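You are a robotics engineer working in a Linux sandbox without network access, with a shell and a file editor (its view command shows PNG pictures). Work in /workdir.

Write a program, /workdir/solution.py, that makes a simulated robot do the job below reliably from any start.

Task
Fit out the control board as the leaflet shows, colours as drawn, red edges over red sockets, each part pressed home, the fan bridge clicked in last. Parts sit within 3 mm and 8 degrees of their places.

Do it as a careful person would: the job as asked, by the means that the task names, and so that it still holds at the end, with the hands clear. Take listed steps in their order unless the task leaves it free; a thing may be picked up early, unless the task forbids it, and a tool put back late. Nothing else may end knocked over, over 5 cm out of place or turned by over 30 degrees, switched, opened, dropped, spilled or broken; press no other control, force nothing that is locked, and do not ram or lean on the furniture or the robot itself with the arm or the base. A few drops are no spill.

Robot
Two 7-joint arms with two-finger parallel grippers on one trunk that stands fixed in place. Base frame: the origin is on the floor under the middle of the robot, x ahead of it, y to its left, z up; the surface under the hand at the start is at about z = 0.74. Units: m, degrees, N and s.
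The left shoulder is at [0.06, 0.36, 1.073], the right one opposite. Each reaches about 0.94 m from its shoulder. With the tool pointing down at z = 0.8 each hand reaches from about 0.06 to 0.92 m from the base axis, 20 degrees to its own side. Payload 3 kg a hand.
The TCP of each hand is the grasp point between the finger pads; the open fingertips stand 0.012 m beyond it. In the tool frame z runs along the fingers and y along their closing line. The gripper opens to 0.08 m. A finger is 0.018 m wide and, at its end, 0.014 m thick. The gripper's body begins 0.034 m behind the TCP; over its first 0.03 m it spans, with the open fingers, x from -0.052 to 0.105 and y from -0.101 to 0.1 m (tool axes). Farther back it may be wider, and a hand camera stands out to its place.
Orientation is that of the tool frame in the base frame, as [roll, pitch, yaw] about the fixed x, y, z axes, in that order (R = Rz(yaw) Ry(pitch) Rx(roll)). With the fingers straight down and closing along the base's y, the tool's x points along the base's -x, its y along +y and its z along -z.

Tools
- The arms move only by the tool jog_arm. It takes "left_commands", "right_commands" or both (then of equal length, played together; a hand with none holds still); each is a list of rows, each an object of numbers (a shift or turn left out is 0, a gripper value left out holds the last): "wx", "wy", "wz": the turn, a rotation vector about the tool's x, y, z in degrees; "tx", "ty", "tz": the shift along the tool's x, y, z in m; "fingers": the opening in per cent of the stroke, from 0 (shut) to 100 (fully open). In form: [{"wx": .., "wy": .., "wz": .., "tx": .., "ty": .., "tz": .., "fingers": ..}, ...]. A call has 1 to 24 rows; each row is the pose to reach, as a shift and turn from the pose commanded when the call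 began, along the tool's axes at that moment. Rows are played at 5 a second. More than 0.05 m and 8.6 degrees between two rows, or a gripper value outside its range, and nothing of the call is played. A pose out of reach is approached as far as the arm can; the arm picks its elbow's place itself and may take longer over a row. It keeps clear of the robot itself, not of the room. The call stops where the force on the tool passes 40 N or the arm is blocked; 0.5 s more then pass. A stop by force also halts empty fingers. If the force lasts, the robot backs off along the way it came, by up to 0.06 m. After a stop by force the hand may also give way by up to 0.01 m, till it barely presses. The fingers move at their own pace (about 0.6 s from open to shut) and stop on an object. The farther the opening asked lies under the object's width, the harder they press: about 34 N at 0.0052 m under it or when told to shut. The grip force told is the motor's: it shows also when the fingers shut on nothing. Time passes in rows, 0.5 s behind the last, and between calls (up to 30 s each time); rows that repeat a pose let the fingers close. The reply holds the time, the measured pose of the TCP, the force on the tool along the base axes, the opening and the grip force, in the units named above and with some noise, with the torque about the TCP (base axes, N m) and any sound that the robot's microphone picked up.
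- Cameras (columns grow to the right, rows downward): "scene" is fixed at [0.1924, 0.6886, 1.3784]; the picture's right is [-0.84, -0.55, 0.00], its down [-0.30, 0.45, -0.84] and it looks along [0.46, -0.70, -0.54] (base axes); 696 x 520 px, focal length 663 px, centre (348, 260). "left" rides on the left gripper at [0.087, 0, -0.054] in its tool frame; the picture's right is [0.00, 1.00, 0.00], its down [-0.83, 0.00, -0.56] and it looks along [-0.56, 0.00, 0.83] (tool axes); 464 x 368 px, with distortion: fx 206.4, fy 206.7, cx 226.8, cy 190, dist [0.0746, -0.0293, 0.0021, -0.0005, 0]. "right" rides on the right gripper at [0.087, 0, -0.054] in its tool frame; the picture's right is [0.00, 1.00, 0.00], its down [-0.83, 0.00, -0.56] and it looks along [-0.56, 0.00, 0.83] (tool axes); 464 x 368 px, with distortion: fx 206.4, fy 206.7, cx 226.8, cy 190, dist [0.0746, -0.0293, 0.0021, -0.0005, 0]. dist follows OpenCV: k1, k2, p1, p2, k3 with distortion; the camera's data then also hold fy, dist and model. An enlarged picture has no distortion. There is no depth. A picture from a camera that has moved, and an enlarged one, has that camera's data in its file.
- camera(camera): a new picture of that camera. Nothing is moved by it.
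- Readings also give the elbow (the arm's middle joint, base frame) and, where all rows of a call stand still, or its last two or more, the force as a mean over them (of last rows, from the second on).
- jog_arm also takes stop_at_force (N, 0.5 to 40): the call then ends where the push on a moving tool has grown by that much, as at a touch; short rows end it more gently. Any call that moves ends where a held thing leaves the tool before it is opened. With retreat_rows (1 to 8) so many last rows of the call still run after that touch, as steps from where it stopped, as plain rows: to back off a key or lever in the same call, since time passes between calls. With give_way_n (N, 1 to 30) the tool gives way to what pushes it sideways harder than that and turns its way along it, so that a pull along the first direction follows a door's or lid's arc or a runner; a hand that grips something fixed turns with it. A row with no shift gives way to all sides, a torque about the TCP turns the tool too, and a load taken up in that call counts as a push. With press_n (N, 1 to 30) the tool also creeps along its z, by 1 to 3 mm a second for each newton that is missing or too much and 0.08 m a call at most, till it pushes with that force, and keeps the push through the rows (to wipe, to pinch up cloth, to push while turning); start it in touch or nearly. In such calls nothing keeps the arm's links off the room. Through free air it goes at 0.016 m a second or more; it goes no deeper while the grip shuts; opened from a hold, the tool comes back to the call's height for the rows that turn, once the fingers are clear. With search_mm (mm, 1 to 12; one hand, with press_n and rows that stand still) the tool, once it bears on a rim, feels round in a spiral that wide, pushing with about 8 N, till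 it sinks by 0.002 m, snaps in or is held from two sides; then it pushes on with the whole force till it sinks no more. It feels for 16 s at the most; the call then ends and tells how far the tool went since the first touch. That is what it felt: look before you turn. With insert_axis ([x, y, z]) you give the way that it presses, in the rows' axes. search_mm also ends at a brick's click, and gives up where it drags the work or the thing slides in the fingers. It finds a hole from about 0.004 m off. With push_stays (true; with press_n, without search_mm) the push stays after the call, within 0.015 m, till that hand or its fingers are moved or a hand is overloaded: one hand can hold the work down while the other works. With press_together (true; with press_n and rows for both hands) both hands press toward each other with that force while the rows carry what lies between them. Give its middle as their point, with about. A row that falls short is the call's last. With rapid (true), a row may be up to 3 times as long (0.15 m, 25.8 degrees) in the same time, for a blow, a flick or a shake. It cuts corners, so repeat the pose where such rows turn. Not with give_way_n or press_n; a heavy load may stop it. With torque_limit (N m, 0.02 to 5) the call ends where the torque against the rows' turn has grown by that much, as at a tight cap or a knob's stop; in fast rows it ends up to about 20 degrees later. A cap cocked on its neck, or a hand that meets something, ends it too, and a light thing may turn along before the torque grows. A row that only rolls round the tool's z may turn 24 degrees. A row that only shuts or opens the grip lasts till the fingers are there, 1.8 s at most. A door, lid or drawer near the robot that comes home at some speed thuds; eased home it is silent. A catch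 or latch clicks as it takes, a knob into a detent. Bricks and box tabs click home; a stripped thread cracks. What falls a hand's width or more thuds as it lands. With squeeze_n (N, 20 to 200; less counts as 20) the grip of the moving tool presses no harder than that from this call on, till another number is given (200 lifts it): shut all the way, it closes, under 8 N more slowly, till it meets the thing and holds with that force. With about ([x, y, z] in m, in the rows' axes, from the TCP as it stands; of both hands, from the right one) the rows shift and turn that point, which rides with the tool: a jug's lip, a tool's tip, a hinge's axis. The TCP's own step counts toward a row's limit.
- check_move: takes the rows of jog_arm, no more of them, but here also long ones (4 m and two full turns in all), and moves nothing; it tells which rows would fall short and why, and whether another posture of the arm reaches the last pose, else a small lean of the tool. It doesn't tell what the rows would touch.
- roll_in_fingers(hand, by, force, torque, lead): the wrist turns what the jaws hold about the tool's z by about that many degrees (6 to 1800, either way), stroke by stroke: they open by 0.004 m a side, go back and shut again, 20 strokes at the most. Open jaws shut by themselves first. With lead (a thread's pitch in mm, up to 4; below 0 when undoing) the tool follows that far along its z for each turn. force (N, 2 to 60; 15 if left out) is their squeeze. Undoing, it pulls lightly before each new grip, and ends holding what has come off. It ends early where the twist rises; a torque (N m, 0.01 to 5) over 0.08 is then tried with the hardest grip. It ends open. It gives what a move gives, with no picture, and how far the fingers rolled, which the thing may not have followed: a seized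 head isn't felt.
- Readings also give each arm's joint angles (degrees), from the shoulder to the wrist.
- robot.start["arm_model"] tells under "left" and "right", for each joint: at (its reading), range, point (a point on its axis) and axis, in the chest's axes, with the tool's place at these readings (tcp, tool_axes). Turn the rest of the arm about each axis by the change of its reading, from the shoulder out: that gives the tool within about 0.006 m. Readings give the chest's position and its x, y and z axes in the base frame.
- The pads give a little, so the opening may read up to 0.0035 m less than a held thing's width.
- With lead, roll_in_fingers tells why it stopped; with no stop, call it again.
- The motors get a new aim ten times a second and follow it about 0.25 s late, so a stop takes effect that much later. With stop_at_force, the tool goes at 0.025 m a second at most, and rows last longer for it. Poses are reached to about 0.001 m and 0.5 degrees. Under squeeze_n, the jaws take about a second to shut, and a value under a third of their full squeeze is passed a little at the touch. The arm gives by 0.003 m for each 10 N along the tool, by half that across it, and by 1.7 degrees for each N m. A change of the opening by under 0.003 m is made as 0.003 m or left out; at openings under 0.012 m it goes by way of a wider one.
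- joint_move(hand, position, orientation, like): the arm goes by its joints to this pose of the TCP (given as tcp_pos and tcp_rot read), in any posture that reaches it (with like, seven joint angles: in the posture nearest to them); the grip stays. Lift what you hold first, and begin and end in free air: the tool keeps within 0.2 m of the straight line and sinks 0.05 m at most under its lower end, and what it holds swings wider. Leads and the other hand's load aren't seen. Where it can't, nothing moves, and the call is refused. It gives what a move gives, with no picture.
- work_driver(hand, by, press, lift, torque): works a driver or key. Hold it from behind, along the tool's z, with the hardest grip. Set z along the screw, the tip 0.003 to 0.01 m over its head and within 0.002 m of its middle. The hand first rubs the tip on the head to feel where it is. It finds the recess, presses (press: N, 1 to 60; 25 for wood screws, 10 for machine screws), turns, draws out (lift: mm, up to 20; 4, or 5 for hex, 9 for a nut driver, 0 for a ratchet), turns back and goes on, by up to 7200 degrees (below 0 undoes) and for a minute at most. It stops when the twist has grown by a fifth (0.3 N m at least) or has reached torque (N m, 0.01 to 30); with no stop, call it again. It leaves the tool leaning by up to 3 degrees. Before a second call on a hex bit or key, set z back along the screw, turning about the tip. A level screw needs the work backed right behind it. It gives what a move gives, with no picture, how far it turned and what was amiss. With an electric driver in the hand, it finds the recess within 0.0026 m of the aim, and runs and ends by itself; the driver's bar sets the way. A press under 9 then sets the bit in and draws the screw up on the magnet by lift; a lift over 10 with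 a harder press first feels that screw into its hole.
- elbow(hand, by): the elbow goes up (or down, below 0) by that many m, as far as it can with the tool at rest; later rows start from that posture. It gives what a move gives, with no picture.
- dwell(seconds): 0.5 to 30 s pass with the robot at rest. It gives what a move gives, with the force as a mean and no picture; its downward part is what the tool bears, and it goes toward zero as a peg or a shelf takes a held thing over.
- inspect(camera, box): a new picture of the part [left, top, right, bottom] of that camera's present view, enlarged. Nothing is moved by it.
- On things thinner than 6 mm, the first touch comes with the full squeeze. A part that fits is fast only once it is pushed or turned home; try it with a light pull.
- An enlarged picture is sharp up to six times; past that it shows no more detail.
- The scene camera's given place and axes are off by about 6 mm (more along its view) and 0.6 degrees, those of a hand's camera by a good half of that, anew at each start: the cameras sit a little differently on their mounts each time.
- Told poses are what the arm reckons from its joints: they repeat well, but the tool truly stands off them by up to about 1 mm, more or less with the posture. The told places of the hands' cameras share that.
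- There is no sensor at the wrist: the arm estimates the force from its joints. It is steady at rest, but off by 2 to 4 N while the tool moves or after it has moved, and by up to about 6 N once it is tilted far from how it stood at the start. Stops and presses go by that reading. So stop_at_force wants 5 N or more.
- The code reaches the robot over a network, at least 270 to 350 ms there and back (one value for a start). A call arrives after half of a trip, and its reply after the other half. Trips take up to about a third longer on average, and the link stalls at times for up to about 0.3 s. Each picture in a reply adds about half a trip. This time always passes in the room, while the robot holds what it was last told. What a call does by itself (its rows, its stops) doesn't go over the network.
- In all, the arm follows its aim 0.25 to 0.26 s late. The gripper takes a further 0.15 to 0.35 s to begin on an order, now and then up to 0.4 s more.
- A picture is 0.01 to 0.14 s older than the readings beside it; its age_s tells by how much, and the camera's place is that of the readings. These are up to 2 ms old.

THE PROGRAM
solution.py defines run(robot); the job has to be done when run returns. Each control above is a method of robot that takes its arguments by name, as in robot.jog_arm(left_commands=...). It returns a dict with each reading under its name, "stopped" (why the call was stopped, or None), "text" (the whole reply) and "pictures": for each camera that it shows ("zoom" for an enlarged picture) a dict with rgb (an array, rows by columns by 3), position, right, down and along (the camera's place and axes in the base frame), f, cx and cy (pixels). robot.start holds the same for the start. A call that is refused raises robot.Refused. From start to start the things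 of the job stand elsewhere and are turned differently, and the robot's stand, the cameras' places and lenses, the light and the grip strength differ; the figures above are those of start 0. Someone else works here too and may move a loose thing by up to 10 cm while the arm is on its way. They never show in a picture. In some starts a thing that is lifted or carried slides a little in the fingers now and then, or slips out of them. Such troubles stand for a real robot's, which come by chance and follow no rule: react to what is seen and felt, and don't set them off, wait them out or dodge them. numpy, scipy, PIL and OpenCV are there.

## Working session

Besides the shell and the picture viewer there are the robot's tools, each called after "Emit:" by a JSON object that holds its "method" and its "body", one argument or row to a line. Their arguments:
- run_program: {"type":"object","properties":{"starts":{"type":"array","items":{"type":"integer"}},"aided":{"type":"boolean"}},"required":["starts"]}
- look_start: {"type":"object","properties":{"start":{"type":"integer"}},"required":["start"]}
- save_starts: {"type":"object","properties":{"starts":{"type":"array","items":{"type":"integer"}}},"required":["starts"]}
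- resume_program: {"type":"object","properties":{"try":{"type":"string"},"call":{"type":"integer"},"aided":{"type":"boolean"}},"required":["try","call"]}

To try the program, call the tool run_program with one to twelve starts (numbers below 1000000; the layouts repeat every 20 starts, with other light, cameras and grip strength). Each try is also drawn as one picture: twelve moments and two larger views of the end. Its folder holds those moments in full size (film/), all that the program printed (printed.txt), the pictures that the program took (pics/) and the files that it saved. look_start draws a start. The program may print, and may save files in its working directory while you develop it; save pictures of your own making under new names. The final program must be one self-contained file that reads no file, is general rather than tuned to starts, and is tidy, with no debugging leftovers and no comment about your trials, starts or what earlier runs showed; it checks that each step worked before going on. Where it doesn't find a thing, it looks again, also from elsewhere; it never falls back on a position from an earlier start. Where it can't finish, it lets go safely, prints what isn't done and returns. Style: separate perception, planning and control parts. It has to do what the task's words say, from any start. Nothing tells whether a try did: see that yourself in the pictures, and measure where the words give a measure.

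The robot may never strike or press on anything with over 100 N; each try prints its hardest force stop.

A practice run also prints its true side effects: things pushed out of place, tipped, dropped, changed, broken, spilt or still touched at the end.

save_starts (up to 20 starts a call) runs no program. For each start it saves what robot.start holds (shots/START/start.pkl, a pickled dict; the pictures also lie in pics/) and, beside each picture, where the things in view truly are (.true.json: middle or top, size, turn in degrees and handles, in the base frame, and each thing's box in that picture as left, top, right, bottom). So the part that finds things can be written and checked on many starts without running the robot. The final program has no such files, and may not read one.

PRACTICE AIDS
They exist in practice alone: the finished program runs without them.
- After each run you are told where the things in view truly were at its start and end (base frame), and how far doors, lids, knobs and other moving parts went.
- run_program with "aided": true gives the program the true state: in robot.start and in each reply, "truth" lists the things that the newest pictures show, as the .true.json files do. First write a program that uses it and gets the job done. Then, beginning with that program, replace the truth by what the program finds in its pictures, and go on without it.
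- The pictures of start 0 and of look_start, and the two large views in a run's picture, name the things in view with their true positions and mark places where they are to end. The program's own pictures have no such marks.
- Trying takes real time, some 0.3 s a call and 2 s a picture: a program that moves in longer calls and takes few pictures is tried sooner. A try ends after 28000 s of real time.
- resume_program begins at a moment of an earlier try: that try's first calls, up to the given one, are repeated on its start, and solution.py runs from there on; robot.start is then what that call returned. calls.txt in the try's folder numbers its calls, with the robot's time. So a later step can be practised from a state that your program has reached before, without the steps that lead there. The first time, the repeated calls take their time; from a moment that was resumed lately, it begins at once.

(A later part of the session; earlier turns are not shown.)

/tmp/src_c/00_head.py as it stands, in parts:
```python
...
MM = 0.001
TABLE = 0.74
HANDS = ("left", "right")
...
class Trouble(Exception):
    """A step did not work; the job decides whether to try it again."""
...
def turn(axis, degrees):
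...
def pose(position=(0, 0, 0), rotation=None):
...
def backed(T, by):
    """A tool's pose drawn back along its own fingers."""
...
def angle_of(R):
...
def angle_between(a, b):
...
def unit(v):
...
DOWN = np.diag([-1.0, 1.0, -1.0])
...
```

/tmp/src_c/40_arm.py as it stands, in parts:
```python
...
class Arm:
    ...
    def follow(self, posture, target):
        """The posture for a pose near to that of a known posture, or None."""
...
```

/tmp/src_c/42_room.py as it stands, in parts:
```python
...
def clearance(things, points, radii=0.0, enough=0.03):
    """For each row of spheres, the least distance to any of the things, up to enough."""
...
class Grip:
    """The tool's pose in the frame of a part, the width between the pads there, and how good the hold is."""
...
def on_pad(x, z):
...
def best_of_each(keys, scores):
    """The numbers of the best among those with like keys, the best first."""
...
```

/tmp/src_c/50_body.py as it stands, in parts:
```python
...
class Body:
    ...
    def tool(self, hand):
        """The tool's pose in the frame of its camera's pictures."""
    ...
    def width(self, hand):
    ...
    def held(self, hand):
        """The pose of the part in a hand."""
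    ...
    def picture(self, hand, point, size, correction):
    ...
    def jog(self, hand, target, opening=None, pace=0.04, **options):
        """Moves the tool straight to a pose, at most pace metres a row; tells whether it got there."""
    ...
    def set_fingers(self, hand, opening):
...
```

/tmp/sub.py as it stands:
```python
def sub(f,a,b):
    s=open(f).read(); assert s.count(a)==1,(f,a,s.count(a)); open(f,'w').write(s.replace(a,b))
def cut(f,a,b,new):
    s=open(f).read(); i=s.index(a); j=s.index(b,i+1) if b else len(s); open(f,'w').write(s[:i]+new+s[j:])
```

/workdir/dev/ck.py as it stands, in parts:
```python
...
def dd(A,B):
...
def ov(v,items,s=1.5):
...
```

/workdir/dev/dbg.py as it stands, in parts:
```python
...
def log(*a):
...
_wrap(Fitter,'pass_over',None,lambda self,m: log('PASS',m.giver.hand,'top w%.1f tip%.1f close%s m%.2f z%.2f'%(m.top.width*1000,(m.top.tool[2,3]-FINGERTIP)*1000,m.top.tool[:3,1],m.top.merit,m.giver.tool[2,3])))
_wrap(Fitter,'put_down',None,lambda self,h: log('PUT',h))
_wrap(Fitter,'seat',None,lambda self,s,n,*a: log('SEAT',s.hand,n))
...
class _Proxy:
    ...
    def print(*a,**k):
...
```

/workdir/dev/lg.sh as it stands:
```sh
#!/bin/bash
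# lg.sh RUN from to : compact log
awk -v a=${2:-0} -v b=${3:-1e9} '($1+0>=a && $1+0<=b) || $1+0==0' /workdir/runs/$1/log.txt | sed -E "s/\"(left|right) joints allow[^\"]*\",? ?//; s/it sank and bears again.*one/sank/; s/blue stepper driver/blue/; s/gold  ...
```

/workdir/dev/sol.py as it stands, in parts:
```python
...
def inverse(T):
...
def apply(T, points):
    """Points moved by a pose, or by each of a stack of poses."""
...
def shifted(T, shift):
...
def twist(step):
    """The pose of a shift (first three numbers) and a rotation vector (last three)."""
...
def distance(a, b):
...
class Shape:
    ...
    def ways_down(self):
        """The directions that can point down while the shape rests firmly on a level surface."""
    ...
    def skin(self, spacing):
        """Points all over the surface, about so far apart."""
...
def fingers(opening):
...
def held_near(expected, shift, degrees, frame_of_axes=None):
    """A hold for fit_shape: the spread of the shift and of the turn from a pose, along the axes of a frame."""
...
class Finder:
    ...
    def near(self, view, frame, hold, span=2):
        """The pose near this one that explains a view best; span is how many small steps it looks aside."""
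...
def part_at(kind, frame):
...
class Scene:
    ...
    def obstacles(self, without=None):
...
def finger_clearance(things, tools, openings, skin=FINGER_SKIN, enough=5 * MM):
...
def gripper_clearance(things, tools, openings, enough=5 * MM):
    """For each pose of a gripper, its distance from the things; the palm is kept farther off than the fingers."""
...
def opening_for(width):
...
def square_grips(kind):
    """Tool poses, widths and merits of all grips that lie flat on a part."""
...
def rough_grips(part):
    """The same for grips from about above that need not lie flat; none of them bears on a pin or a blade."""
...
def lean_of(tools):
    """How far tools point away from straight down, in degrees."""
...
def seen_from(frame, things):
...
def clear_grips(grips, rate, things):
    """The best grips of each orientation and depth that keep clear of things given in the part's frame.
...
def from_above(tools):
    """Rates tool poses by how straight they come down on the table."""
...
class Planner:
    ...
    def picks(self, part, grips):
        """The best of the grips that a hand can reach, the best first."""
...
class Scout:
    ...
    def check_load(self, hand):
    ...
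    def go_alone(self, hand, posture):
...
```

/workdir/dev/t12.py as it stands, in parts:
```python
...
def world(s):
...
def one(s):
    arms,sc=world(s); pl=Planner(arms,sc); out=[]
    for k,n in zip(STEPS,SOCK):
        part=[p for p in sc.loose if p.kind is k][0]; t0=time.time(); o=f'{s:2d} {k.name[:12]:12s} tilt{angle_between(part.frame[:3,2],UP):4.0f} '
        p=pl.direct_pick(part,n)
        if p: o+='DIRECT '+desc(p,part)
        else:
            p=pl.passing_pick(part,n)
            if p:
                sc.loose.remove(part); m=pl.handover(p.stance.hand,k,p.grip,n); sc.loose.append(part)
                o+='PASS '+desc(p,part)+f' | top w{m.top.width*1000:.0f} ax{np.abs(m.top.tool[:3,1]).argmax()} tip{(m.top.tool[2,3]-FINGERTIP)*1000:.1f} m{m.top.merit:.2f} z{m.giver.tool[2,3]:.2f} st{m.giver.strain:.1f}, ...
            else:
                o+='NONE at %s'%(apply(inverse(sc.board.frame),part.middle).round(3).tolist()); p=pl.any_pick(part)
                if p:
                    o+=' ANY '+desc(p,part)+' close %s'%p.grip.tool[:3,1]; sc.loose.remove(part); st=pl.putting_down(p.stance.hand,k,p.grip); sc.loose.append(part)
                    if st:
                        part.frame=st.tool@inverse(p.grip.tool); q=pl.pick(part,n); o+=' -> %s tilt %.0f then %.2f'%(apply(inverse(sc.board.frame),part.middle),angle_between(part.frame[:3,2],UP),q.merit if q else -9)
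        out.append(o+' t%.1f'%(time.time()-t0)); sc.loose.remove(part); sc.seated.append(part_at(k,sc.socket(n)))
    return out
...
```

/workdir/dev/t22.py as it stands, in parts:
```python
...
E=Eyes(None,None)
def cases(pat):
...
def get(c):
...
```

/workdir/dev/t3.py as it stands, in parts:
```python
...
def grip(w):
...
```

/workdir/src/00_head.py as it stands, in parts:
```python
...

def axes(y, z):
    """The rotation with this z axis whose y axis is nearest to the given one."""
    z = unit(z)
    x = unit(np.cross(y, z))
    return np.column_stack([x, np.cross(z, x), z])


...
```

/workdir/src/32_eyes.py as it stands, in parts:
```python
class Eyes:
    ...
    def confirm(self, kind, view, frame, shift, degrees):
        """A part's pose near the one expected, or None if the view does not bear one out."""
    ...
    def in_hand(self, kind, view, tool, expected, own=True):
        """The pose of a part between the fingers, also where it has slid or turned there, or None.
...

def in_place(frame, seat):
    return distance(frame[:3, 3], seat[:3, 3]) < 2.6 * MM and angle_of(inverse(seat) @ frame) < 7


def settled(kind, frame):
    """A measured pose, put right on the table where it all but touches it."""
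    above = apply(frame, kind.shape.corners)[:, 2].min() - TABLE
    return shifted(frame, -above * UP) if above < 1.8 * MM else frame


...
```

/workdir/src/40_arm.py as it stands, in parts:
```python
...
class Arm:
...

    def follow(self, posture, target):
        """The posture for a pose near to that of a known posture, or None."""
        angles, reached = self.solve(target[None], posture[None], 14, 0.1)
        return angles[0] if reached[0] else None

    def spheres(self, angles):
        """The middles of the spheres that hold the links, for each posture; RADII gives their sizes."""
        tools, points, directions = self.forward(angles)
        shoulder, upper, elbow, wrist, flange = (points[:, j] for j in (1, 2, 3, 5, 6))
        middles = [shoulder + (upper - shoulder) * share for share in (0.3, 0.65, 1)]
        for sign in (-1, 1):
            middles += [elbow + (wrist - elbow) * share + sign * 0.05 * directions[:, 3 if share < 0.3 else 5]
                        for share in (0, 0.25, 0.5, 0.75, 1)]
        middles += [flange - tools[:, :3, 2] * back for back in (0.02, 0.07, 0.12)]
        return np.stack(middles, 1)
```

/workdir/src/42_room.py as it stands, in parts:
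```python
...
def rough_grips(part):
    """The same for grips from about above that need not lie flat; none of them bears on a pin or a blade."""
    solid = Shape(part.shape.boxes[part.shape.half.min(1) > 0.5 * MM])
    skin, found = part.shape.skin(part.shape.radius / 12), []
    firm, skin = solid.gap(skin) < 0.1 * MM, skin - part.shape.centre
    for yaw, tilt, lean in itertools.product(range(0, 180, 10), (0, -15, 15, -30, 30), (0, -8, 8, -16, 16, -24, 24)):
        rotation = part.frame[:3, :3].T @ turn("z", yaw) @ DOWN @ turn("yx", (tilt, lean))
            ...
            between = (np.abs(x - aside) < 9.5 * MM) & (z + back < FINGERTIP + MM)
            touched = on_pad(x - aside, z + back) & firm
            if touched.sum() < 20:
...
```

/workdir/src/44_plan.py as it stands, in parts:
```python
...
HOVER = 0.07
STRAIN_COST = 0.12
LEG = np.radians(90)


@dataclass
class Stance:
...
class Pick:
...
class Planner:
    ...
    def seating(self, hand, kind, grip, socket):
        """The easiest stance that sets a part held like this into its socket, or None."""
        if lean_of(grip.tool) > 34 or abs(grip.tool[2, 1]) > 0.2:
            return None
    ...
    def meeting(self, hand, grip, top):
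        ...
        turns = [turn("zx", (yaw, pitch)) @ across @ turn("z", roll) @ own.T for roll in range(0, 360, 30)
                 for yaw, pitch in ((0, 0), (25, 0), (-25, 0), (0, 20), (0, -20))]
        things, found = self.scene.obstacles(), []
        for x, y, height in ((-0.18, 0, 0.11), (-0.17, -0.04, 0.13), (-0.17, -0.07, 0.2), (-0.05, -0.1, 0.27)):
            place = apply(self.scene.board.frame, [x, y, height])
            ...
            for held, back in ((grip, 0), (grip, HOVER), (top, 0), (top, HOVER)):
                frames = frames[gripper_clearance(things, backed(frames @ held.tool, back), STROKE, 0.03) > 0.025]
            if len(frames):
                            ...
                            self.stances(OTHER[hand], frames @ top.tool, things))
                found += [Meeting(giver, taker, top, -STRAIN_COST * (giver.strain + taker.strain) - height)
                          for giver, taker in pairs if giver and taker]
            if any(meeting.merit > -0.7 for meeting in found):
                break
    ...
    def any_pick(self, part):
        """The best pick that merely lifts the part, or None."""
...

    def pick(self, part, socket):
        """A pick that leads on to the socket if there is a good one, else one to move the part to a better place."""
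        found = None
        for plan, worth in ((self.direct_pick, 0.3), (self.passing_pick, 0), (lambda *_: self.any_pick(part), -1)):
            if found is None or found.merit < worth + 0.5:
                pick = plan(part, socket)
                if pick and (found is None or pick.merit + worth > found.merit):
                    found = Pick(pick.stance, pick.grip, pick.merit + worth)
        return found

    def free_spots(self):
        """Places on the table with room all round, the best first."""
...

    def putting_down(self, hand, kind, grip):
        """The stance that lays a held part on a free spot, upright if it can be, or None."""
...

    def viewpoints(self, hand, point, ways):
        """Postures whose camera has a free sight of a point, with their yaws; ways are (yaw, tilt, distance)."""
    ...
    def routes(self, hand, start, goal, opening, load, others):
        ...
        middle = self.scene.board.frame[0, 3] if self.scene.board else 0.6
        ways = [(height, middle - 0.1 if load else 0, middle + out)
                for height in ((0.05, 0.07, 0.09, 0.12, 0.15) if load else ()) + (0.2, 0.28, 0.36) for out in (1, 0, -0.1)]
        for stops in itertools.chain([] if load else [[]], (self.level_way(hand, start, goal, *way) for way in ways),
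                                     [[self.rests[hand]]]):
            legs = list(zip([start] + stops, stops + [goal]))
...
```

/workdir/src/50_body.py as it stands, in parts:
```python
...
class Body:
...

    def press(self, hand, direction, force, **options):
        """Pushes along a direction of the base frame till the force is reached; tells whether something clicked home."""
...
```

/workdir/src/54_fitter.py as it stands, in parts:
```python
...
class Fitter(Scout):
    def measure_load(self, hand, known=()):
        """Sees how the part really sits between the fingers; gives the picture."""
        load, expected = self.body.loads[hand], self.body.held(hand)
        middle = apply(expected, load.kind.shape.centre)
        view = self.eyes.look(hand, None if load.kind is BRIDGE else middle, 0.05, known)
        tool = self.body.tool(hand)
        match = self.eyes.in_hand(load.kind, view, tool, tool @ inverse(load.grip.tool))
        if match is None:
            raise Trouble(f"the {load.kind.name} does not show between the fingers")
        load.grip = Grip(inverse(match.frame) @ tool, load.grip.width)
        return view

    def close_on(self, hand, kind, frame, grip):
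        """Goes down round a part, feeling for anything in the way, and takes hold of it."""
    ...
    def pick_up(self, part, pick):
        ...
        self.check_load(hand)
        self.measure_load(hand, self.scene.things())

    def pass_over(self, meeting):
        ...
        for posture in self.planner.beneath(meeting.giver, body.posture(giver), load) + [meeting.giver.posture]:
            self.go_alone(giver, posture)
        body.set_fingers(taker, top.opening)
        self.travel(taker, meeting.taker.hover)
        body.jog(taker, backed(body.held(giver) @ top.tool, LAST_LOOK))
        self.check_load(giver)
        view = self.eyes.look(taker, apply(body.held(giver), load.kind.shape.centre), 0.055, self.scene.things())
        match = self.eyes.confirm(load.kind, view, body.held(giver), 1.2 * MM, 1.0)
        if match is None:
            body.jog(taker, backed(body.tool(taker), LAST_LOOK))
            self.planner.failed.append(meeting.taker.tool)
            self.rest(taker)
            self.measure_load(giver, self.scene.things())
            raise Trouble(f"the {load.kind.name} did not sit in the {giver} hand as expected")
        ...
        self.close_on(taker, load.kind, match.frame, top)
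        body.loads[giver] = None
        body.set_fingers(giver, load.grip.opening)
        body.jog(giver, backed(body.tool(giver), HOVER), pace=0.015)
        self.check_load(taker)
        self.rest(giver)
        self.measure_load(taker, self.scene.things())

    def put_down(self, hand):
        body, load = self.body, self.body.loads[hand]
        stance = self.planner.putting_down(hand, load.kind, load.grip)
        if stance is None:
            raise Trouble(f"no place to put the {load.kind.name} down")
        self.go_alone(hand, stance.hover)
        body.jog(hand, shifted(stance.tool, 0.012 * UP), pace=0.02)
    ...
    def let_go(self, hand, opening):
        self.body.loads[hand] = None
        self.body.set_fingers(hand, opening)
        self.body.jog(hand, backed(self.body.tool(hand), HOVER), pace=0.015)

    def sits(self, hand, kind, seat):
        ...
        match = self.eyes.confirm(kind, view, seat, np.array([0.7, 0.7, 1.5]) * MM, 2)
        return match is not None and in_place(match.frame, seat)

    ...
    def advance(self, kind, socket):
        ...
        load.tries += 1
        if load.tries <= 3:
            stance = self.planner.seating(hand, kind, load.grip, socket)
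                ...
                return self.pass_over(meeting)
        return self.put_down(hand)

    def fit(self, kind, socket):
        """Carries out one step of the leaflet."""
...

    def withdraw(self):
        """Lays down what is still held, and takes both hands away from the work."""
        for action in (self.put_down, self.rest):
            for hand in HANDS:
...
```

View /workdir/v/a.png

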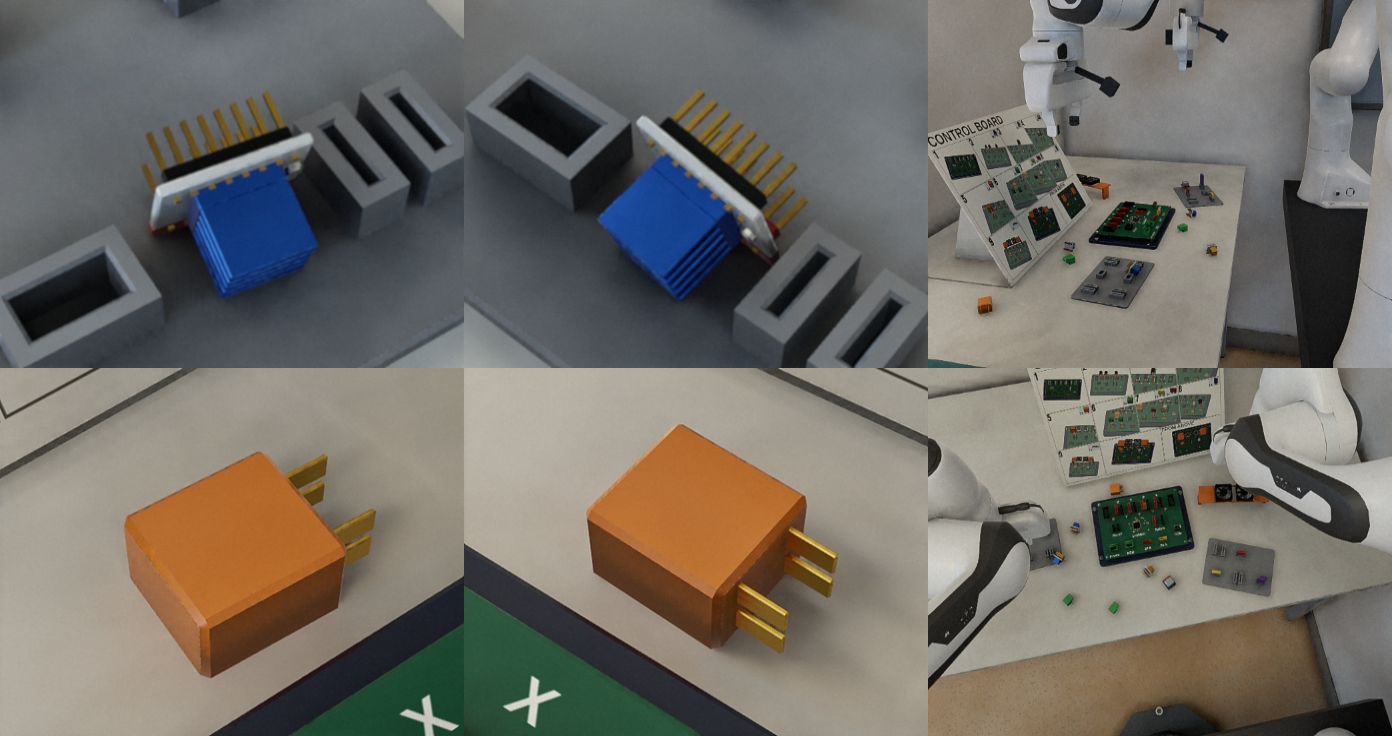

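```bash
cd /workdir/dev; cat > t28.py <<'E'
from t12 import *
for s,at,n in ((1,(-0.225,-0.062),0),(11,(-0.047,0.099),5)):
    arms,sc=world(s); pl=Planner(arms,sc); part=min(sc.loose,key=lambda p:distance(apply(inverse(sc.board.frame),p.middle)[:2],at))
    print(s,'low',apply(part.frame,part.shape.corners)[:,2].min()-TABLE,[(t.kind.name[:5],(apply(inverse(part.frame),t.middle)*1000).round()) for t in sc.loose if 0<distance(t.middle,part.middle)<0.08])
    around=seen_from(part.frame,sc.obstacles(part))
    for name,(tools,widths,merits) in (('sq',square_grips(part.kind)),('rough',rough_grips(part))):
        ok=np.isfinite(from_above(part.frame@tools)); tools,widths,merits=tools[ok],widths[ok],merits[ok]
        g=finger_clearance(around,tools,opening_for(widths),TIP_SKIN); print(name,len(tools),'tip gaps best',np.sort(g)[-3:]*1000,(g>0.0012).sum())
        for i in np.argsort(-g)[:3]: print('   w%.1f'%(widths[i]*1000),tools[i,:3,1],tools[i,:3,3]*1000,'lean',lean_of(part.frame@tools[i]),[round(float(gripper_clearance([t],tools[i:i+1],opening_for(widths[i]))[0]*1000),1) for t in around if gripper_clearance([t],tools[i:i+1],opening_for(widths[i]))[0]<0.004])
        G=clear_grips((tools,widths,merits),lambda t:0*t[:,0,0],around); print('  clear',len(G),len(pl.picks(part,G)))
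E
python t28.py
```

```text
1 low 0.0032787980247656057 []
sq 1032 tip gaps best [1.81 1.81 1.82] 10
   w23.0 [0. 1. 0.] [12.49  0.   -4.29] lean 0.2980681829518832 [1.8]
   w23.0 [0. 1. 0.] [13.01  0.   -2.36] lean 0.2980681829518832 [1.8]
   w23.0 [0. 1. 0.] [14.56  0.    3.44] lean 0.2980681829518832 [1.8]
  clear 4 8
rough 2867 tip gaps best [1.11 1.5  1.58] 2
   w23.2 [ 0.26 -0.87  0.42] [12.28  0.25 -1.43] lean 8.000000005897759 [1.2]
   w23.2 [ 0.26 -0.87  0.42] [13.42  2.08  1.62] lean 16.956686971363574 [0.6]
   w23.3 [ 0.13 -0.88  0.47] [12.51 -0.43 -1.11] lean 0.0003063810476688658 [1.1]
  clear 0 0
11 low 0.0 []
sq 1798 tip gaps best [1.81 1.82 1.82] 18
   w21.9 [1. 0. 0.] [ 0.   18.5   3.95] lean 0.5345505150314792 [0.1, -7.5]
   w21.9 [1. 0. 0.] [ 0.   18.5   5.95] lean 0.5345505150314792 [0.1, -7.4]
   w21.9 [1. 0. 0.] [ 0.   18.5   7.95] lean 0.5345505150314792 [0.2, -7.4]
  clear 0 0
rough 3384 tip gaps best [2.16 2.18 2.18] 12
   w25.2 [0.98 0.13 0.14] [-1.13 13.97  7.92] lean 8.000000005818137 [-0.2, -7.5]
   w25.5 [ 0.97  0.13 -0.2 ] [-1.86 13.98  5.44] lean 8.000000005796519 [-0.2, -7.4]
   w26.2 [ 0.97  0.13 -0.2 ] [-1.57 13.91  8.45] lean 8.000000005796519 [-0.2, -7.4]
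  clear 0 0
```

```bash
cd /workdir/dev; ./lg.sh 017_start2 0 1e9 150 | grep -E "PICK|PASS|PUT|SEAT|PRINT|press|SLIP|identify.*blue" | sed -n 1,60p; cat /tmp/t23.txt; ls /tmp/R.pkl
```

```text
 102.4   identify o004_id blue [324. -69.  13.] T err [-1.  -0.8 -0.4] tilt 106/107
 138.1   identify o008_id blue [ 10. 127.  10.] T err [-1.6 -1.   0.5] tilt 106/107
 163.7   identify o010_id blue [-189.  104.    9.] T err [-0.6 -2.   0.4] tilt 106/106
 323.9 PICK blue right w23.0 lean2 own105 m0.13 at [8.2 0.  3.1] close [ 0. -1.  0.]
 347.4 PASS right top w12.8 tip6.4 close[1. 0. 0.] m1.00 z0.86
 386.6 SEAT left 0
 403.8   press CLICK 25 ['search_mm'] [ 1.1  0.5 -0.2] [-0.   0.  -0.1] 0.0109
 407.3 PICK blue right w23.0 lean28 own135 m-0.28 at [ 7.4  0.  -7.1] close [0. 1. 0.]
 422.9 PRINT the blue is no longer where it was; trying again
 469.1   identify o033_id blue [107. 147.   9.] T err [-1.3 -0.1  0.5] tilt 106/107
 469.1 PICK blue left w12.8 lean31 own75 m-0.88 at [13.9  0.  18.5] close [ 0. -1.  0.]
 492.1 PUT left
 517.5   identify o036_id blue [-379. -114.    9.] T err [-1.3 -1.5  0.4] tilt 106/106
 517.5 PICK blue left w23.0 lean16 own90 m0.08 at [ 6.5  0.  -2.8] close [ 0. -1.  0.]
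 534.6 PASS left top w12.8 tip7.9 close[0. 1. 0.] m0.92 z0.85
 562.9 SEAT right 1
 584.6   press CLICK 25 ['search_mm'] [0.1 0.2 0.3] [0.3 1.4 0. ] 0.012
 588.2 PICK blue right w23.5 lean30 own135 m-1.32 at [ 7.5  1.  -2.3] close [0.07 0.97 0.24]
 608.4 PUT right
 640.8   identify o046_id blue [360.  13.  10.] T err [-1.5 -0.7  0.5] tilt 106/107
 640.8 PICK blue right w23.0 lean2 own105 m-0.61 at [6.8 0.  3.4] close [ 0. -1.  0.]
 661.3 PUT right
 686.0   identify o049_id blue [364.  15.   9.] T err [-1.7 -1.1  0.4] tilt 106/106
 686.0 PICK blue right w12.8 lean1 own105 m-0.52 at [11.2  0.  15.9] close [ 0. -1.  0.]
 703.3 PUT right
 725.9   identify o052_id blue [360.  15.   9.] T err [-1.4 -1.   0.4] tilt 106/106
 725.9 PICK blue right w12.8 lean1 own105 m-0.52 at [11.2  0.  15.9] close [ 0. -1.  0.]
 743.9 PUT right
 765.8   identify o055_id blue [362.  16.   9.] T err [-1.9 -1.3  0.4] tilt 106/106
 765.8 PICK blue right w12.8 lean1 own105 m-0.52 at [11.2  0.  15.9] close [ 0. -1.  0.]
 783.3 PUT right
 806.1   identify o058_id blue [361.  16.   9.] T err [-1.5 -1.2  0.4] tilt 106/106
 806.1 PICK blue right w12.8 lean1 own105 m-0.52 at [11.2  0.  15.9] close [ 0. -1.  0.]
 823.9 PUT right
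 846.0   identify o061_id blue [361.  16.   9.] T err [-1.3 -0.4  0.4] tilt 106/106
 846.0 PICK blue right w12.8 lean1 own105 m-0.52 at [11.2  0.  15.9] close [ 0. -1.  0.]
 863.4 PUT right
 885.3   identify o064_id blue [361.  15.   9.] T err [-1.3 -0.9  0.4] tilt 106/106
 885.3 PICK blue right w12.8 lean1 own105 m-0.52 at [11.2  0.  15.9] close [ 0. -1.  0.]
 902.6 PUT right
 923.7   identify o067_id blue [360.  16.   9.] T err [-1.7 -1.   0.4] tilt 106/106
 923.7 PICK blue right w12.8 lean1 own105 m-0.52 at [11.2  0.  15.9] close [ 0. -1.  0.]
 941.1 PUT right
 961.7   identify o070_id blue [361.  16.   9.] T err [-1.9 -0.6  0.4] tilt 106/106
 961.7 PICK blue right w12.8 lean1 own105 m-0.52 at [11.2  0.  15.9] close [ 0. -1.  0.]
 979.4 PUT right
1001.3   identify o073_id blue [361.  16.   9.] T err [-1.8 -0.6  0.4] tilt 106/106
1001.3 PICK blue right w12.8 lean1 own105 m-0.52 at [11.2  0.  15.9] close [ 0. -1.  0.]
1019.0 PUT right
1041.3   identify o076_id blue [361.  16.   9.] T err [-1.6 -0.8  0.4] tilt 106/106
1041.3 PICK blue right w12.8 lean1 own105 m-0.52 at [11.2  0.  15.9] close [ 0. -1.  0.]
1058.8 PUT right
1080.6   identify o079_id blue [361.  16.   9.] T err [-1.3 -1.   0.4] tilt 106/106
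1080.6 PICK blue right w12.8 lean1 own105 m-0.52 at [11.2  0.  15.9] close [ 0. -1.  0.]
1098.5 PUT right
1119.3   identify o082_id blue [362.  16.   9.] T err [-1.4 -1.2  0.4] tilt 106/106
1119.3 PICK blue right w12.8 lean1 own105 m-0.52 at [11.2  0.  15.9] close [ 0. -1.  0.]
1137.0 PUT right
1158.8   identify o085_id blue [361.  16.   9.] T err [-1.4 -0.5  0.4] tilt 106/106
1158.8 PICK blue right w12.8 lean1 own105 m-0.52 at [11.2  0.  15.9] close [ 0. -1.  0.]
bash: line 187: setsid: command not foundls: cannot access '/tmp/R.pkl': No such file or directory
```

```bash
cd /workdir/dev; export OMP_NUM_THREADS=1 OPENBLAS_NUM_THREADS=1; (nohup python t23.py > /tmp/t23.txt 2>&1 &) ; ./lg.sh 017_start15 0 1e9 170 | sed -n '/PICK fan/,$p'; for r in ../runs/01[67]_*; do echo -n "${r##*/}: "; sed -n '/PICK fan/,$p' $r/log.txt | grep -E "press |board " | sed -E 's/ +/ /g; s/o[0-9]+_board//' | cut -d' ' -f2- | tr '\n' ';' | cut -c1-200; echo; done
```

```text
1115.5 PICK fan bridge right w41.9 lean30 own30 m-0.10 at [-67.5   0.   34.9] close [0. 1. 0.]
1120.9   conf OK o102 s0.92 c0.99 [ 1. -0. -0.] [-0.1 -0.3 -0. ] T err [0.8 0.8 0.1] tilt 0/0
1126.7   closed right 0.0411 35.0 [1.0, -0.9, 0.4]
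1129.2   hand OK o103 s0.90 c0.95 [-0.2  0.1 -0.5] [-0.1  0.3 -0. ] T err [ 0.9  0.8 -0.6] tilt 0/0
1129.2 SEAT right 11
1142.2   hand OK o104 s0.84 c0.85 [-0.8 -0.1 -0.2] [-0.1  0.3  0. ] T err [ 0.2  1.  -0.6] tilt 0/1
1142.2   board o105_board False s0.59
1155.7   press NOCLICK 25 ['search_mm'] [-1.3  0.1 -1.1] [-0.3  0.4  0. ] 0.0411
1158.1   press NOCLICK 30 [] [-0.6 -0.2 -2.3] [ 0.1  0.5 -0.1] 0.0411
1159.7    jog short right [5.8 0.2 9.7] [ 0.3  0.  -0.3]
1161.1   hand OK o106 s0.79 c0.83 [ 0.3 -0.   1.1] [-0.  -0.9  0. ] T err [ 0.6  0.8 -1.1] tilt 1/1
1161.1 PRINT the fan bridge did not click home; trying again
1161.1 SEAT right 11
1164.8   hand OK o107 s0.85 c0.83 [0.9 0.1 0.4] [ 0.  -0.1  0. ] T err [ 0.3  2.1 -0.8] tilt 1/0
1164.8   board o108_board False s0.62
1185.7   press NOCLICK 30 ['search_mm'] [ 1.   0.5 -2.3] [1.2 0.6 0.3] 0.0411
1188.1   press NOCLICK 30 [] [ 1.3  0.6 -2.4] [0.9 0.5 0.3] 0.0411
1189.7    jog short right [ 5.9 -0.4 10.3] [-0.2 -0.2  0.1]
1191.0   hand OK o109 s0.78 c0.82 [-0.5 -0.3  0.8] [-0.5 -0.7 -0. ] T err [ 0.   1.1 -0.9] tilt 2/1
1191.0 PRINT the fan bridge did not click home; trying again
1191.0 SEAT right 11
1194.6   hand OK o110 s0.85 c0.87 [-1.  -0.1 -2.4] [-0.3  1.9  0. ] T err [-0.3  1.2 -0.4] tilt 2/2
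1194.6   board o111_board False s0.59
1208.4   press NOCLICK 30 ['search_mm'] [-0.6  0.4 -2.3] [ 0.2  1.3 -0. ] 0.0411
1210.8   press NOCLICK 30 [] [-0.4  0.1 -2.9] [0.2 1.1 0.1] 0.0411
1212.4    jog short right [ 5.3 -0.1 10.1] [-0.1  0.1  0.1]
1213.8   hand OK o112 s0.80 c0.83 [ 0.6 -0.2  1.8] [ 0.  -1.4 -0.1] T err [ 0.9  0.9 -0.9] tilt 2/1
1213.8 PRINT the fan bridge did not click home; trying again
1213.8 PUT right
1238.1   identify o113_id fan bridge [245.  33.  23.] T err [0.3 1.3 0.1] tilt 0/0
1238.1 PICK fan bridge right w41.9 lean0 own0 m1.26 at [-0.   0.  37.9] close [ 0. -1.  0.]
1246.3   conf OK o114 s0.92 c0.92 [-0.4  0.3 -0.2] [ 0.1 -0.2  0. ] T err [ 0.5  1.8 -0.1] tilt 0/0
1251.7   closed right 0.0407 35.3 [0.3, -1.5, 1.2]
1254.3   hand OK o115 s0.84 c0.95 [-0.2 -0.   0.2] [-0.   0.3  0.1] T err [-0.   1.8 -0.3] tilt 0/0
1254.3 SEAT right 11
1264.7   hand OK o116 s0.86 c0.95 [ 0.4 -0.   0.3] [ 0.3 -0.1 -0. ] T err [-0.5  1.4  0.8] tilt 0/0
1264.7   board o117_board [-0.2  0.2 -0.1] [ 0. -0. -0.] s0.73
1273.6   press NOCLICK 25 ['search_mm'] [ 0.1 -0.2  0. ] [ 0.6 -0.   0.3] 0.0407
1276.0   press CLICK 30 [] [ 0.2 -0.5 -2.6] [0.6 0.1 0.2] 0.0407
1280.0    jog short right [-0.3 -0.8 14.5] [-0. -0.  0.]
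1280.0   conf OK o118 s0.84 c0.96 [ 1.1 -0.3 -0.4] [ 0.2 -0.8  0.1] T err [0.1 0.5 1.2] tilt 0/1
1284.5 PRINT All parts are fitted.
1284.5 END real 783
016_start12: 
016_start4: 987.9 board  [-0.5 -0.1 -0.3] [ 0. -0. -0.] s0.66;

016_start5: 797.6 board  [ 0.1 0.5 -0.1] [ 0. -0. -0.1] s0.74;825.5 board  [-0.4 0.7 0.1] [ 0. -0. -0.1] s0.79;842.4 board  [-0.2 0.5 -0.1] [ 0. -0. -0.1] s0.76;

016_start7: board  [-0.6 0.1 0.1] [ 0. -0. -0.] s0.73;board  [-0.6 -0.1 -0.1] [ 0. -0. -0.] s0.71;

016_start8: board  [-0.5 0.4 -0.3] [ 0. -0. 0.] s0.66;

016_start9: 917.5 board  [-0.6 0.5 0.8] [-0. -0. -0.] s0.77;933.2 board  [-0.6 0.2 0.8] [ 0. -0. -0.] s0.77;

017_start10: board  [0.2 0.6 0.1] [ 0. -0. -0.] s0.75;press CLICK 25 ['search_mm'] [ 0.6 -0.5 -0.5] [-0.1 0.3 0.1] 0.039;

017_start13: 942.9 board  [0.2 0.2 0. ] [-0. 0. -0.] s0.81;954.2 press CLICK 25 ['search_mm'] [ 0.4 -0.1 -0.5] [ 0.1 -0.1 -0.3] 0.0396;

017_start14: board  [-0. -0. -0.3] [ 0. -0. -0.] s0.69;press CLICK 25 ['search_mm'] [ 0.1 0.6 -1.6] [ 0.4 0. -0.1] 0.0395;

017_start15: board  False s0.59;press NOCLICK 25 ['search_mm'] [-1.3 0.1 -1.1] [-0.3 0.4 0. ] 0.0411;press NOCLICK 30 [] [-0.6 -0.2 -2.3] [ 0.1 0.5 -0.1] 0.0411;board  False s0.62;press NOCLICK 30 ['search_mm'] [ 

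017_start16: board  [-0.3 0.3 0.6] [ 0. -0. -0.] s0.59;press CLICK 25 ['search_mm'] [-0.1 0.2 -0. ] [ 0.2 -0. 0.2] 0.041;

017_start17: 924.8 board  [-1.1 1.1 0.8] [ 0. -0. -0.1] s0.66;936.6 press CLICK 25 ['search_mm'] [-1. 0.5 -0.6] [ 0.4 0.1 -0.9] 0.0394;

017_start18: board  [-1.5 1.7 0.4] [-0. 0.1 0.4] s0.65;press CLICK 25 ['search_mm'] [-0.4 1.8 -0.6] [-0. -0.3 0.4] 0.0394;

017_start19: 923.0 board  [-0.4 0.2 -0.4] [0. 0. 0.1] s0.73;930.9 press CLICK 25 ['search_mm'] [ 1.1 0.6 -2.3] [ 0.4 -0. -0.1] 0.041;

017_start2: 
017_start3: 
017_start6: 928.9 board  [0. 0.2 0. ] [ 0. -0. -0.1] s0.75;940.5 press NOCLICK 25 ['search_mm'] [ 0.4 -0. -0.1] [ 0.1 -0.1 -0.1] 0.0409;943.0 press CLICK 30 [] [ 0.5 0. -1.2] [-0. -0.2 -0. ] 0.0409;
```

```bash
cd /workdir; python - <<'E'
import sys; sys.path.insert(0,'/tmp')
from sub import *
f='src/40_arm.py'
cut(f,'    def follow(','    def spheres','')
f='src/42_room.py'
sub(f,'''none of them bears on a pin or a blade."""''','''none bears on the side of a pin or a blade."""''')
sub(f,'touched = on_pad(x - aside, z + back) & firm','touched = on_pad(x - aside, z + back) & (firm | (abs(rotation[2, 1]) > 0.97))')
f='src/44_plan.py'
sub(f,'''        if lean_of(grip.tool) > 34 or abs(grip.tool[2, 1]) > 0.2:''','''        if lean_of(grip.tool) > 34 or abs(grip.tool[2, 1]) > 0.2 or np.linalg.norm(grip.tool[:2, 3]) > 0.02:''')
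sub(f,'''for yaw, pitch in ((0, 0), (25, 0), (-25, 0), (0, 20), (0, -20))]''','''for yaw, pitch in ((0, 0), (25, 0), (-25, 0), (0, 20), (0, -20), (0, 35), (0, -35))]''')
sub(f,'''        for x, y, height in ((-0.18, 0, 0.11), (-0.17, -0.04, 0.13), (-0.17, -0.07, 0.2), (-0.05, -0.1, 0.27)):''','''        for x, y, height in MEETING_PLACES:''')
sub(f,'''STROKE, 0.03) > 0.025]''','''STROKE, 0.03) > 0.018]''')
sub(f,'''-STRAIN_COST * (giver.strain + taker.strain) - height)''','''-STRAIN_COST * (giver.strain + taker.strain) - 3 * height)''')
sub(f,'''meeting.merit > -0.7 for''','''meeting.merit > -0.9 for''')
sub(f,'''LEG = np.radians(90)
''','''LEG = np.radians(90)
MEETING_PLACES = ((-0.19, 0.04, 0.07), (-0.19, 0, 0.07), (-0.19, 0.04, 0.09), (-0.18, 0, 0.09), (-0.18, 0, 0.11),
                  (-0.17, -0.04, 0.13), (-0.17, -0.07, 0.2), (-0.05, -0.1, 0.27))
''')
cut(f,'    def pick(self','    def free_spots','''    def pick(self, part, socket):
        """A pick that leads on to the socket if there is a good one, else one to move the part to a better place."""
        found = None
        for plan, worth in ((self.direct_pick, 0.3), (self.passing_pick, 0), (lambda *_: self.any_pick(part), -1.3)):
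            if found is None or found.merit < worth + 0.5:
                pick = plan(part, socket)
                if pick and (found is None or pick.merit + worth > found.merit):
                    found = Pick(pick.stance, pick.grip, pick.merit + worth)
        return found

''')
cut(f,'    def putting_down','    def viewpoints','''    def lay_downs(self, hand, kind, grip):
        """Stances that lay a held part on a free spot, all unlike each other; those that leave it upright come first."""
        things, spots = self.scene.obstacles(), self.free_spots()[:16]
        along, closing = grip.tool[:3, 2], grip.tool[:3, 1]
        downs = [(share, unit(way + share * (along - way))) for way in kind.shape.ways_down() for share in (0, 0.25, 0.6, 1)
                 if way @ along > -0.3]
        downs.sort(key=lambda pair: angle_between(pair[1], along) + 150 * pair[0] - 45 * (pair[1][2] < -0.99)
                   + 60 * abs(pair[1] @ closing))
        for _, down in downs:
            level = DOWN @ axes(closing, down).T
            rest = pose([*-(level @ kind.shape.centre)[:2], -(kind.shape.corners @ level.T)[:, 2].min()], level)
            frames = np.array([pose([*spot[:2], TABLE], turn("z", yaw)) @ rest for spot in spots for yaw in (0, 90, 180, 270)])
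            gaps = np.minimum(gripper_clearance(things, frames @ grip.tool, grip.opening + 6 * MM),
                              clearance(self.scene.things(), apply(frames, kind.shape.skin(6 * MM)), 15 * MM))
            clear = np.flatnonzero(gaps > 0.8 * MM)
            stances = self.stances(hand, frames[clear] @ grip.tool, things) if len(clear) else []
            worth = np.array([-stance.strain - 0.05 * n if stance else -np.inf for n, stance in zip(clear, stances)])
            aside = (frames[clear, 1, 3] - self.scene.board.frame[1, 3]) / 0.2
            yield from (stances[n] for n in best_of_each(np.column_stack([aside, clear % 4]), worth))

    def putting_down(self, hand, kind, grip, socket):
        """The stance that lays a held part where it is best picked up for its socket, or None."""
        found = []
        for stance in itertools.islice(self.lay_downs(hand, kind, grip), 14):
            pick = self.pick(part_at(kind, stance.tool @ inverse(grip.tool)), socket)
            found.append(((pick.merit if pick else -3) - STRAIN_COST * stance.strain, stance))
            if found[-1][0] > -0.1:
                break
        return max(found, key=lambda pair: pair[0], default=(0, None))[1]

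''')
sub(f,'''        ways = [(height, middle - 0.1 if load else 0, middle + out)
                for height in ((0.05, 0.07, 0.09, 0.12, 0.15) if load else ()) + (0.2, 0.28, 0.36) for out in (1, 0, -0.1)]
''','''        ways = [(height, middle - 0.1 if load else 0, middle + out)
                for height in ((0.05, 0.07, 0.09, 0.12, 0.15) if load else ()) + (0.2, 0.28, 0.36) for out in (1, 0, -0.05, -0.1)]
        ways.sort(key=lambda way: way[0] + 0.7 * max(middle - way[2], 0))
''')
f='src/50_body.py'
sub(f,'''    def press(self''','''    def release(self, hand, opening):
        """Opens the fingers to this width, or wider where they still bear on something."""
        self.loads[hand] = None
        for wider in (0, 4, 8, 14):
            self.set_fingers(hand, opening + wider * MM)
            if self.reading[f"{hand}_grip_force"] < 5:
                return

    def press(self''')
f='src/54_fitter.py'
sub(f,'''        if match is None:
            raise Trouble(f"the {load.kind.name} does not show between the fingers")
        load.grip = Grip(inverse(match.frame) @ tool, load.grip.width)
        return view
''','''        if match is None:
            self.body.set_fingers(hand, 0)
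            self.check_load(hand)
            raise Trouble(f"the {load.kind.name} does not show between the fingers")
        load.grip = Grip(inverse(match.frame) @ tool, load.grip.width)
''')
sub(f,'"""Sees how the part really sits between the fingers; gives the picture."""','"""Sees how the part really sits between the fingers."""')
sub(f,'def measure_load(self, hand, known=()):','def measure_load(self, hand):')
sub(f,'else middle, 0.05, known)','else middle, 0.05, self.scene.things())')
s=open(f).read().replace('self.measure_load(hand, self.scene.things())','self.measure_load(hand)').replace('self.measure_load(giver, self.scene.things())','self.measure_load(giver)').replace('self.measure_load(taker, self.scene.things())','self.measure_load(taker)'); open(f,'w').write(s)
sub(f,'''            self.go_alone(giver, posture)
        body.set_fingers(taker, top.opening)
''','''            self.go_alone(giver, posture)
        planned = body.held(giver)
        self.measure_load(giver)
        if not alike(body.held(giver), planned, 3 * MM, 6):
            raise Trouble(f"the {load.kind.name} has shifted in the fingers")
        body.set_fingers(taker, top.opening)
''')
sub(f,'''        match = self.eyes.confirm(load.kind, view, body.held(giver), 1.2 * MM, 1.0)
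        if match is None:
''','''        match = self.eyes.in_hand(load.kind, view, body.tool(giver), body.held(giver), own=False)
        if match is None or not alike(match.frame, body.held(giver), 9 * MM, 8):
''')
sub(f,'''        body.loads[giver] = None
        body.set_fingers(giver, load.grip.opening)
        body.jog(giver, backed(body.tool(giver), HOVER), pace=0.015)
''','''        self.let_go(giver, load.grip.opening)
''')
sub(f,'''        self.body.loads[hand] = None
        self.body.set_fingers(hand, opening)
''','''        self.body.release(hand, opening)
''')
sub(f,'''    def put_down(self, hand):
        body, load = self.body, self.body.loads[hand]
        stance = self.planner.putting_down(hand, load.kind, load.grip)
        if stance is None:
            raise Trouble(f"no place to put the {load.kind.name} down")
''','''    def put_down(self, hand, stance):
        body, load = self.body, self.body.loads[hand]
        if stance is None:
            raise Trouble(f"no place to put the {load.kind.name} down")
        self.planner.failed.append(stance.tool)
''')
sub(f,'in_place(match.frame, seat)','alike(match.frame, seat, 2.6 * MM, 7)')
sub(f,'''        return self.put_down(hand)
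''','''        return self.put_down(hand, self.planner.putting_down(hand, kind, load.grip, socket))
''')
sub(f,'if load.tries <= 3:','if load.tries <= 4:')
cut(f,'        for action in (self.put_down','\n\n# ====','''        for hand, load in self.body.loads.items():
            if load:
                self.attempt(self.put_down, hand, next(self.planner.lay_downs(hand, load.kind, load.grip), None))
        for hand in HANDS:
            self.attempt(self.rest, hand)
''')
cut(f,'    def fit(self','    def withdraw','''    @staticmethod
    def attempt(action, *arguments):
        """Whether the action went through."""
        try:
            action(*arguments)
        except Trouble as trouble:
            print(f"Trouble: {trouble}.")
            return False
        return True

    def fit(self, kind, socket):
        """Carries out one step of the leaflet."""
        done, troubles = len(self.scene.seated), 0
        for _ in range(45):
            troubles += not self.attempt(self.advance, kind, socket)
            if len(self.scene.seated) > done:
                return
            if troubles == 14:
                break
        raise Trouble(f"the {kind.name} could not be fitted")

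''')
f='src/32_eyes.py'
cut(f,'def in_place','def settled','')
f='src/00_head.py'
sub(f,'''def axes(y, z):''','''def alike(A, B, shift, degrees):
    """Whether two poses differ by less than this."""
    return distance(A[:3, 3], B[:3, 3]) < shift and angle_of(inverse(A) @ B) < degrees


def axes(y, z):''')
f='dev/dbg.py'
sub(f,"lambda self,h: log('PUT',h))","lambda self,h,s: log('PUT',h,s and (apply(inverse(self.scene.board.frame),s.tool[:3,3])*1000).round()))\n_wrap(Body,'release',lambda self,r,h,o: self.width(h)>o+0.002 and log('  WIDER',o,self.width(h)))")
sub('dev/t12.py','pl.putting_down(p.stance.hand,k,p.grip)','pl.putting_down(p.stance.hand,k,p.grip,n)')
E
dev/build.sh; sleep 400; cat /tmp/t23.txt; cd dev; ls /tmp/R.pkl && python t24.py
```

```text
ls: cannot access '/tmp/R.pkl': No such file or directory
```

```bash
sleep 200; cat /tmp/t23.txt; cd /workdir/dev; ls /tmp/R.pkl && python t24.py; ps aux | grep t23 | head -4
```

```text
/tmp/R.pkl
719 time 1.6756846758851753 5.488044261932373
16 7 o073 hand SEAT terminal old s0.64 e1.4 new s0.70 e0.4 tilt 0 0 7
16 7 o096 hand SEAT firmware old s0.88 e0.8 new s0.65 e0.1 tilt 10 2 1
16 8 o030 hand SEAT blue ste old s0.67 e3.6 new s0.77 e3.3 tilt 11 10 12
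16 8 o089 conf PASS firmware old s0.09 e99.0 new s0.54 e8.8 tilt 87 88 88
16 8 o090 hand PASS firmware old s0.81 e9.1 new s0.60 e9.1 tilt 87 89 92
16 8 o091 conf PASS firmware old s0.17 e99.0 new s0.00 e99.0 tilt 68 108 -1
16 8 o092 hand PASS firmware old s0.83 e9.5 new s0.51 e11.7 tilt 67 108 108
16 8 o093 conf PASS firmware old s0.22 e99.0 new s0.00 e99.0 tilt 107 68 -1
16 8 o094 hand PASS firmware old s0.85 e9.2 new s0.53 e11.0 tilt 107 68 68
16 9 o027 hand SEAT blue ste old s0.66 e2.3 new s0.76 e1.4 tilt 7 2 1
17 10 o076 hand PICK+ relay old s0.84 e6.0 new s0.66 e6.8 tilt 118 87 60
17 16 o102 hand SEAT firmware old s0.89 e8.4 new s0.75 e8.5 tilt 1 1 1
17 16 o104 hand press firmware old s0.89 e9.1 new s0.74 e9.2 tilt 1 1 1
17 16 o105 hand SEAT firmware old s0.89 e8.6 new s0.70 e8.7 tilt 1 0 4
17 16 o107 hand press firmware old s0.84 e8.3 new s0.81 e10.8 tilt 2 1 8
17 16 o108 hand SEAT firmware old s0.83 e8.8 new s0.71 e8.4 tilt 2 0 5
17 16 o110 hand press firmware old s0.81 e10.1 new s0.75 e10.0 tilt 5 3 2
17 17 o025 hand PASS+ blue ste old s0.59 e1.9 new s0.63 e3.5 tilt 70 70 71
17 17 o072 hand SEAT terminal old s0.64 e0.5 new s0.69 e0.8 tilt 0 0 7
17 18 o096 hand SEAT yellow f old s0.63 e0.1 new s0.60 e3.5 tilt 0 1 14
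17 18 o108 conf PASS firmware old s0.19 e99.0 new s0.55 e5.5 tilt 87 87 90
17 18 o109 hand PASS firmware old s0.68 e10.2 new s0.61 e11.8 tilt 87 87 86
17 18 o110 conf PASS firmware old s0.08 e99.0 new s0.56 e7.2 tilt 67 107 108
17 18 o111 hand PASS firmware old s0.66 e9.8 new s0.59 e10.6 tilt 67 106 104
17 18 o128 hand PASS fan brid old s0.75 e6.4 new s0.74 e6.4 tilt 52 53 53
17 3 o052 hand PICK+ radio mo old s0.04 e99.0 new s0.00 e99.0 tilt 0 1 -1
17 3 o093 hand SEAT red fuse old s0.50 e99.0 new s0.59 e3.3 tilt 1 0 17
17 3 o094 hand SEAT red fuse old s0.48 e99.0 new s0.58 e2.9 tilt 1 0 17
bad old 53 new 28
agent     7264  0.0  0.0   4320  2652 ?        S    20:22   0:00 grep t23
```

```bash
cd /workdir/dev; cat > t29.py <<'E'
from t22 import *
C=cases('../runs/01[67]_*/log.txt'); ims=[]
for a in sys.argv[1:]:
    r,s,o=a.split(','); c=[c for c in C if c['run']==f'0{r}_start{s}' and c['o']==o][0]; v,k,frame,args,true=get(c); F=E.finders[k]; tool=args[0]
    med=np.median([x['err'] for x in C if x['run']==c['run']],0)
    old=frame@twist(c['d']); T=shifted(old,true+med-apply(old,k.shape.centre))
    if abs(c['tilt']+c['mine']-180)<8 and abs(c['tilt']-c['mine'])>20 or o in('o090','o109'): T=T@pose(k.shape.centre,turn('x',180))@pose(-k.shape.centre)
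    m=F.near(v,T,held_near(T,np.array([1.2,0.6,1.2])*MM,np.array([1.5,3,1.5]),tool),1); n=E.in_hand(k,v,tool,frame)
    print(a,'true s%.2f c%.2f sc%.3f'%(m.support,m.colour,m.score),dd(frame,m.frame),n and 'new s%.2f c%.2f sc%.3f'%(n.support,n.colour,n.score), n and dd(frame,n.frame))
    ims.append(cv2.resize(ov(v,([(k.shape,n.frame,(255,0,255))] if n else [])+[(k.shape,m.frame,(0,255,255))],2)[:,110:-110],None,fx=1,fy=1))
cv2.imwrite('../v/a.png',np.vstack([np.hstack(ims[i:i+3]) for i in range(0,len(ims),3)]))
E
python t29.py 16,8,o092 17,16,o102 17,18,o109 17,18,o096 17,3,o093 17,17,o072
```

```text
16,8,o092 true s0.77 c0.94 sc0.627 [-0.5  6.3 25.8] [-174.3   -0.3    0.2] new s0.51 c0.95 sc0.475 [ 0.  -0.6 -2.5] [-0.6 -0.1 -0.1]
17,16,o102 true s0.91 c0.87 sc0.435 [-0.6  7.   5.5] [ 0.6 -0.  -0.1] new s0.75 c0.97 sc0.406 [-0.  -0.4 -0.8] [ 1.   0.1 -0.1]
17,18,o109 true s0.61 c0.90 sc0.460 [ 0.6 -6.  27.6] [179.3  -2.   -0.4] new s0.61 c0.92 sc0.485 [ 0.4 -5.7 -4.1] [ 1.4  0.4 -0.8]
17,18,o096 true s0.45 c0.50 sc0.074 [0.8 0.2 0.7] [ 0.5  0.3 -0.1] new s0.60 c0.54 sc0.096 [4.4 0.1 1.2] [  0.1 -14.4   0. ]
17,3,o093 true s0.57 c0.50 sc0.008 [ 0.9 -0.2  0.6] [-0.1 -0.7  0.2] new s0.59 c0.56 sc0.034 [ 4.8 -0.1  1.1] [ -0.4 -16.8   0.1]
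17,17,o072 true s0.56 c0.91 sc0.237 [-0.1 -0.4  0.4] [0.2 0.2 0.2] new s0.69 c0.93 sc0.268 [ 0.  -0.7 -0.7] [-7.2  0.   0. ]
```

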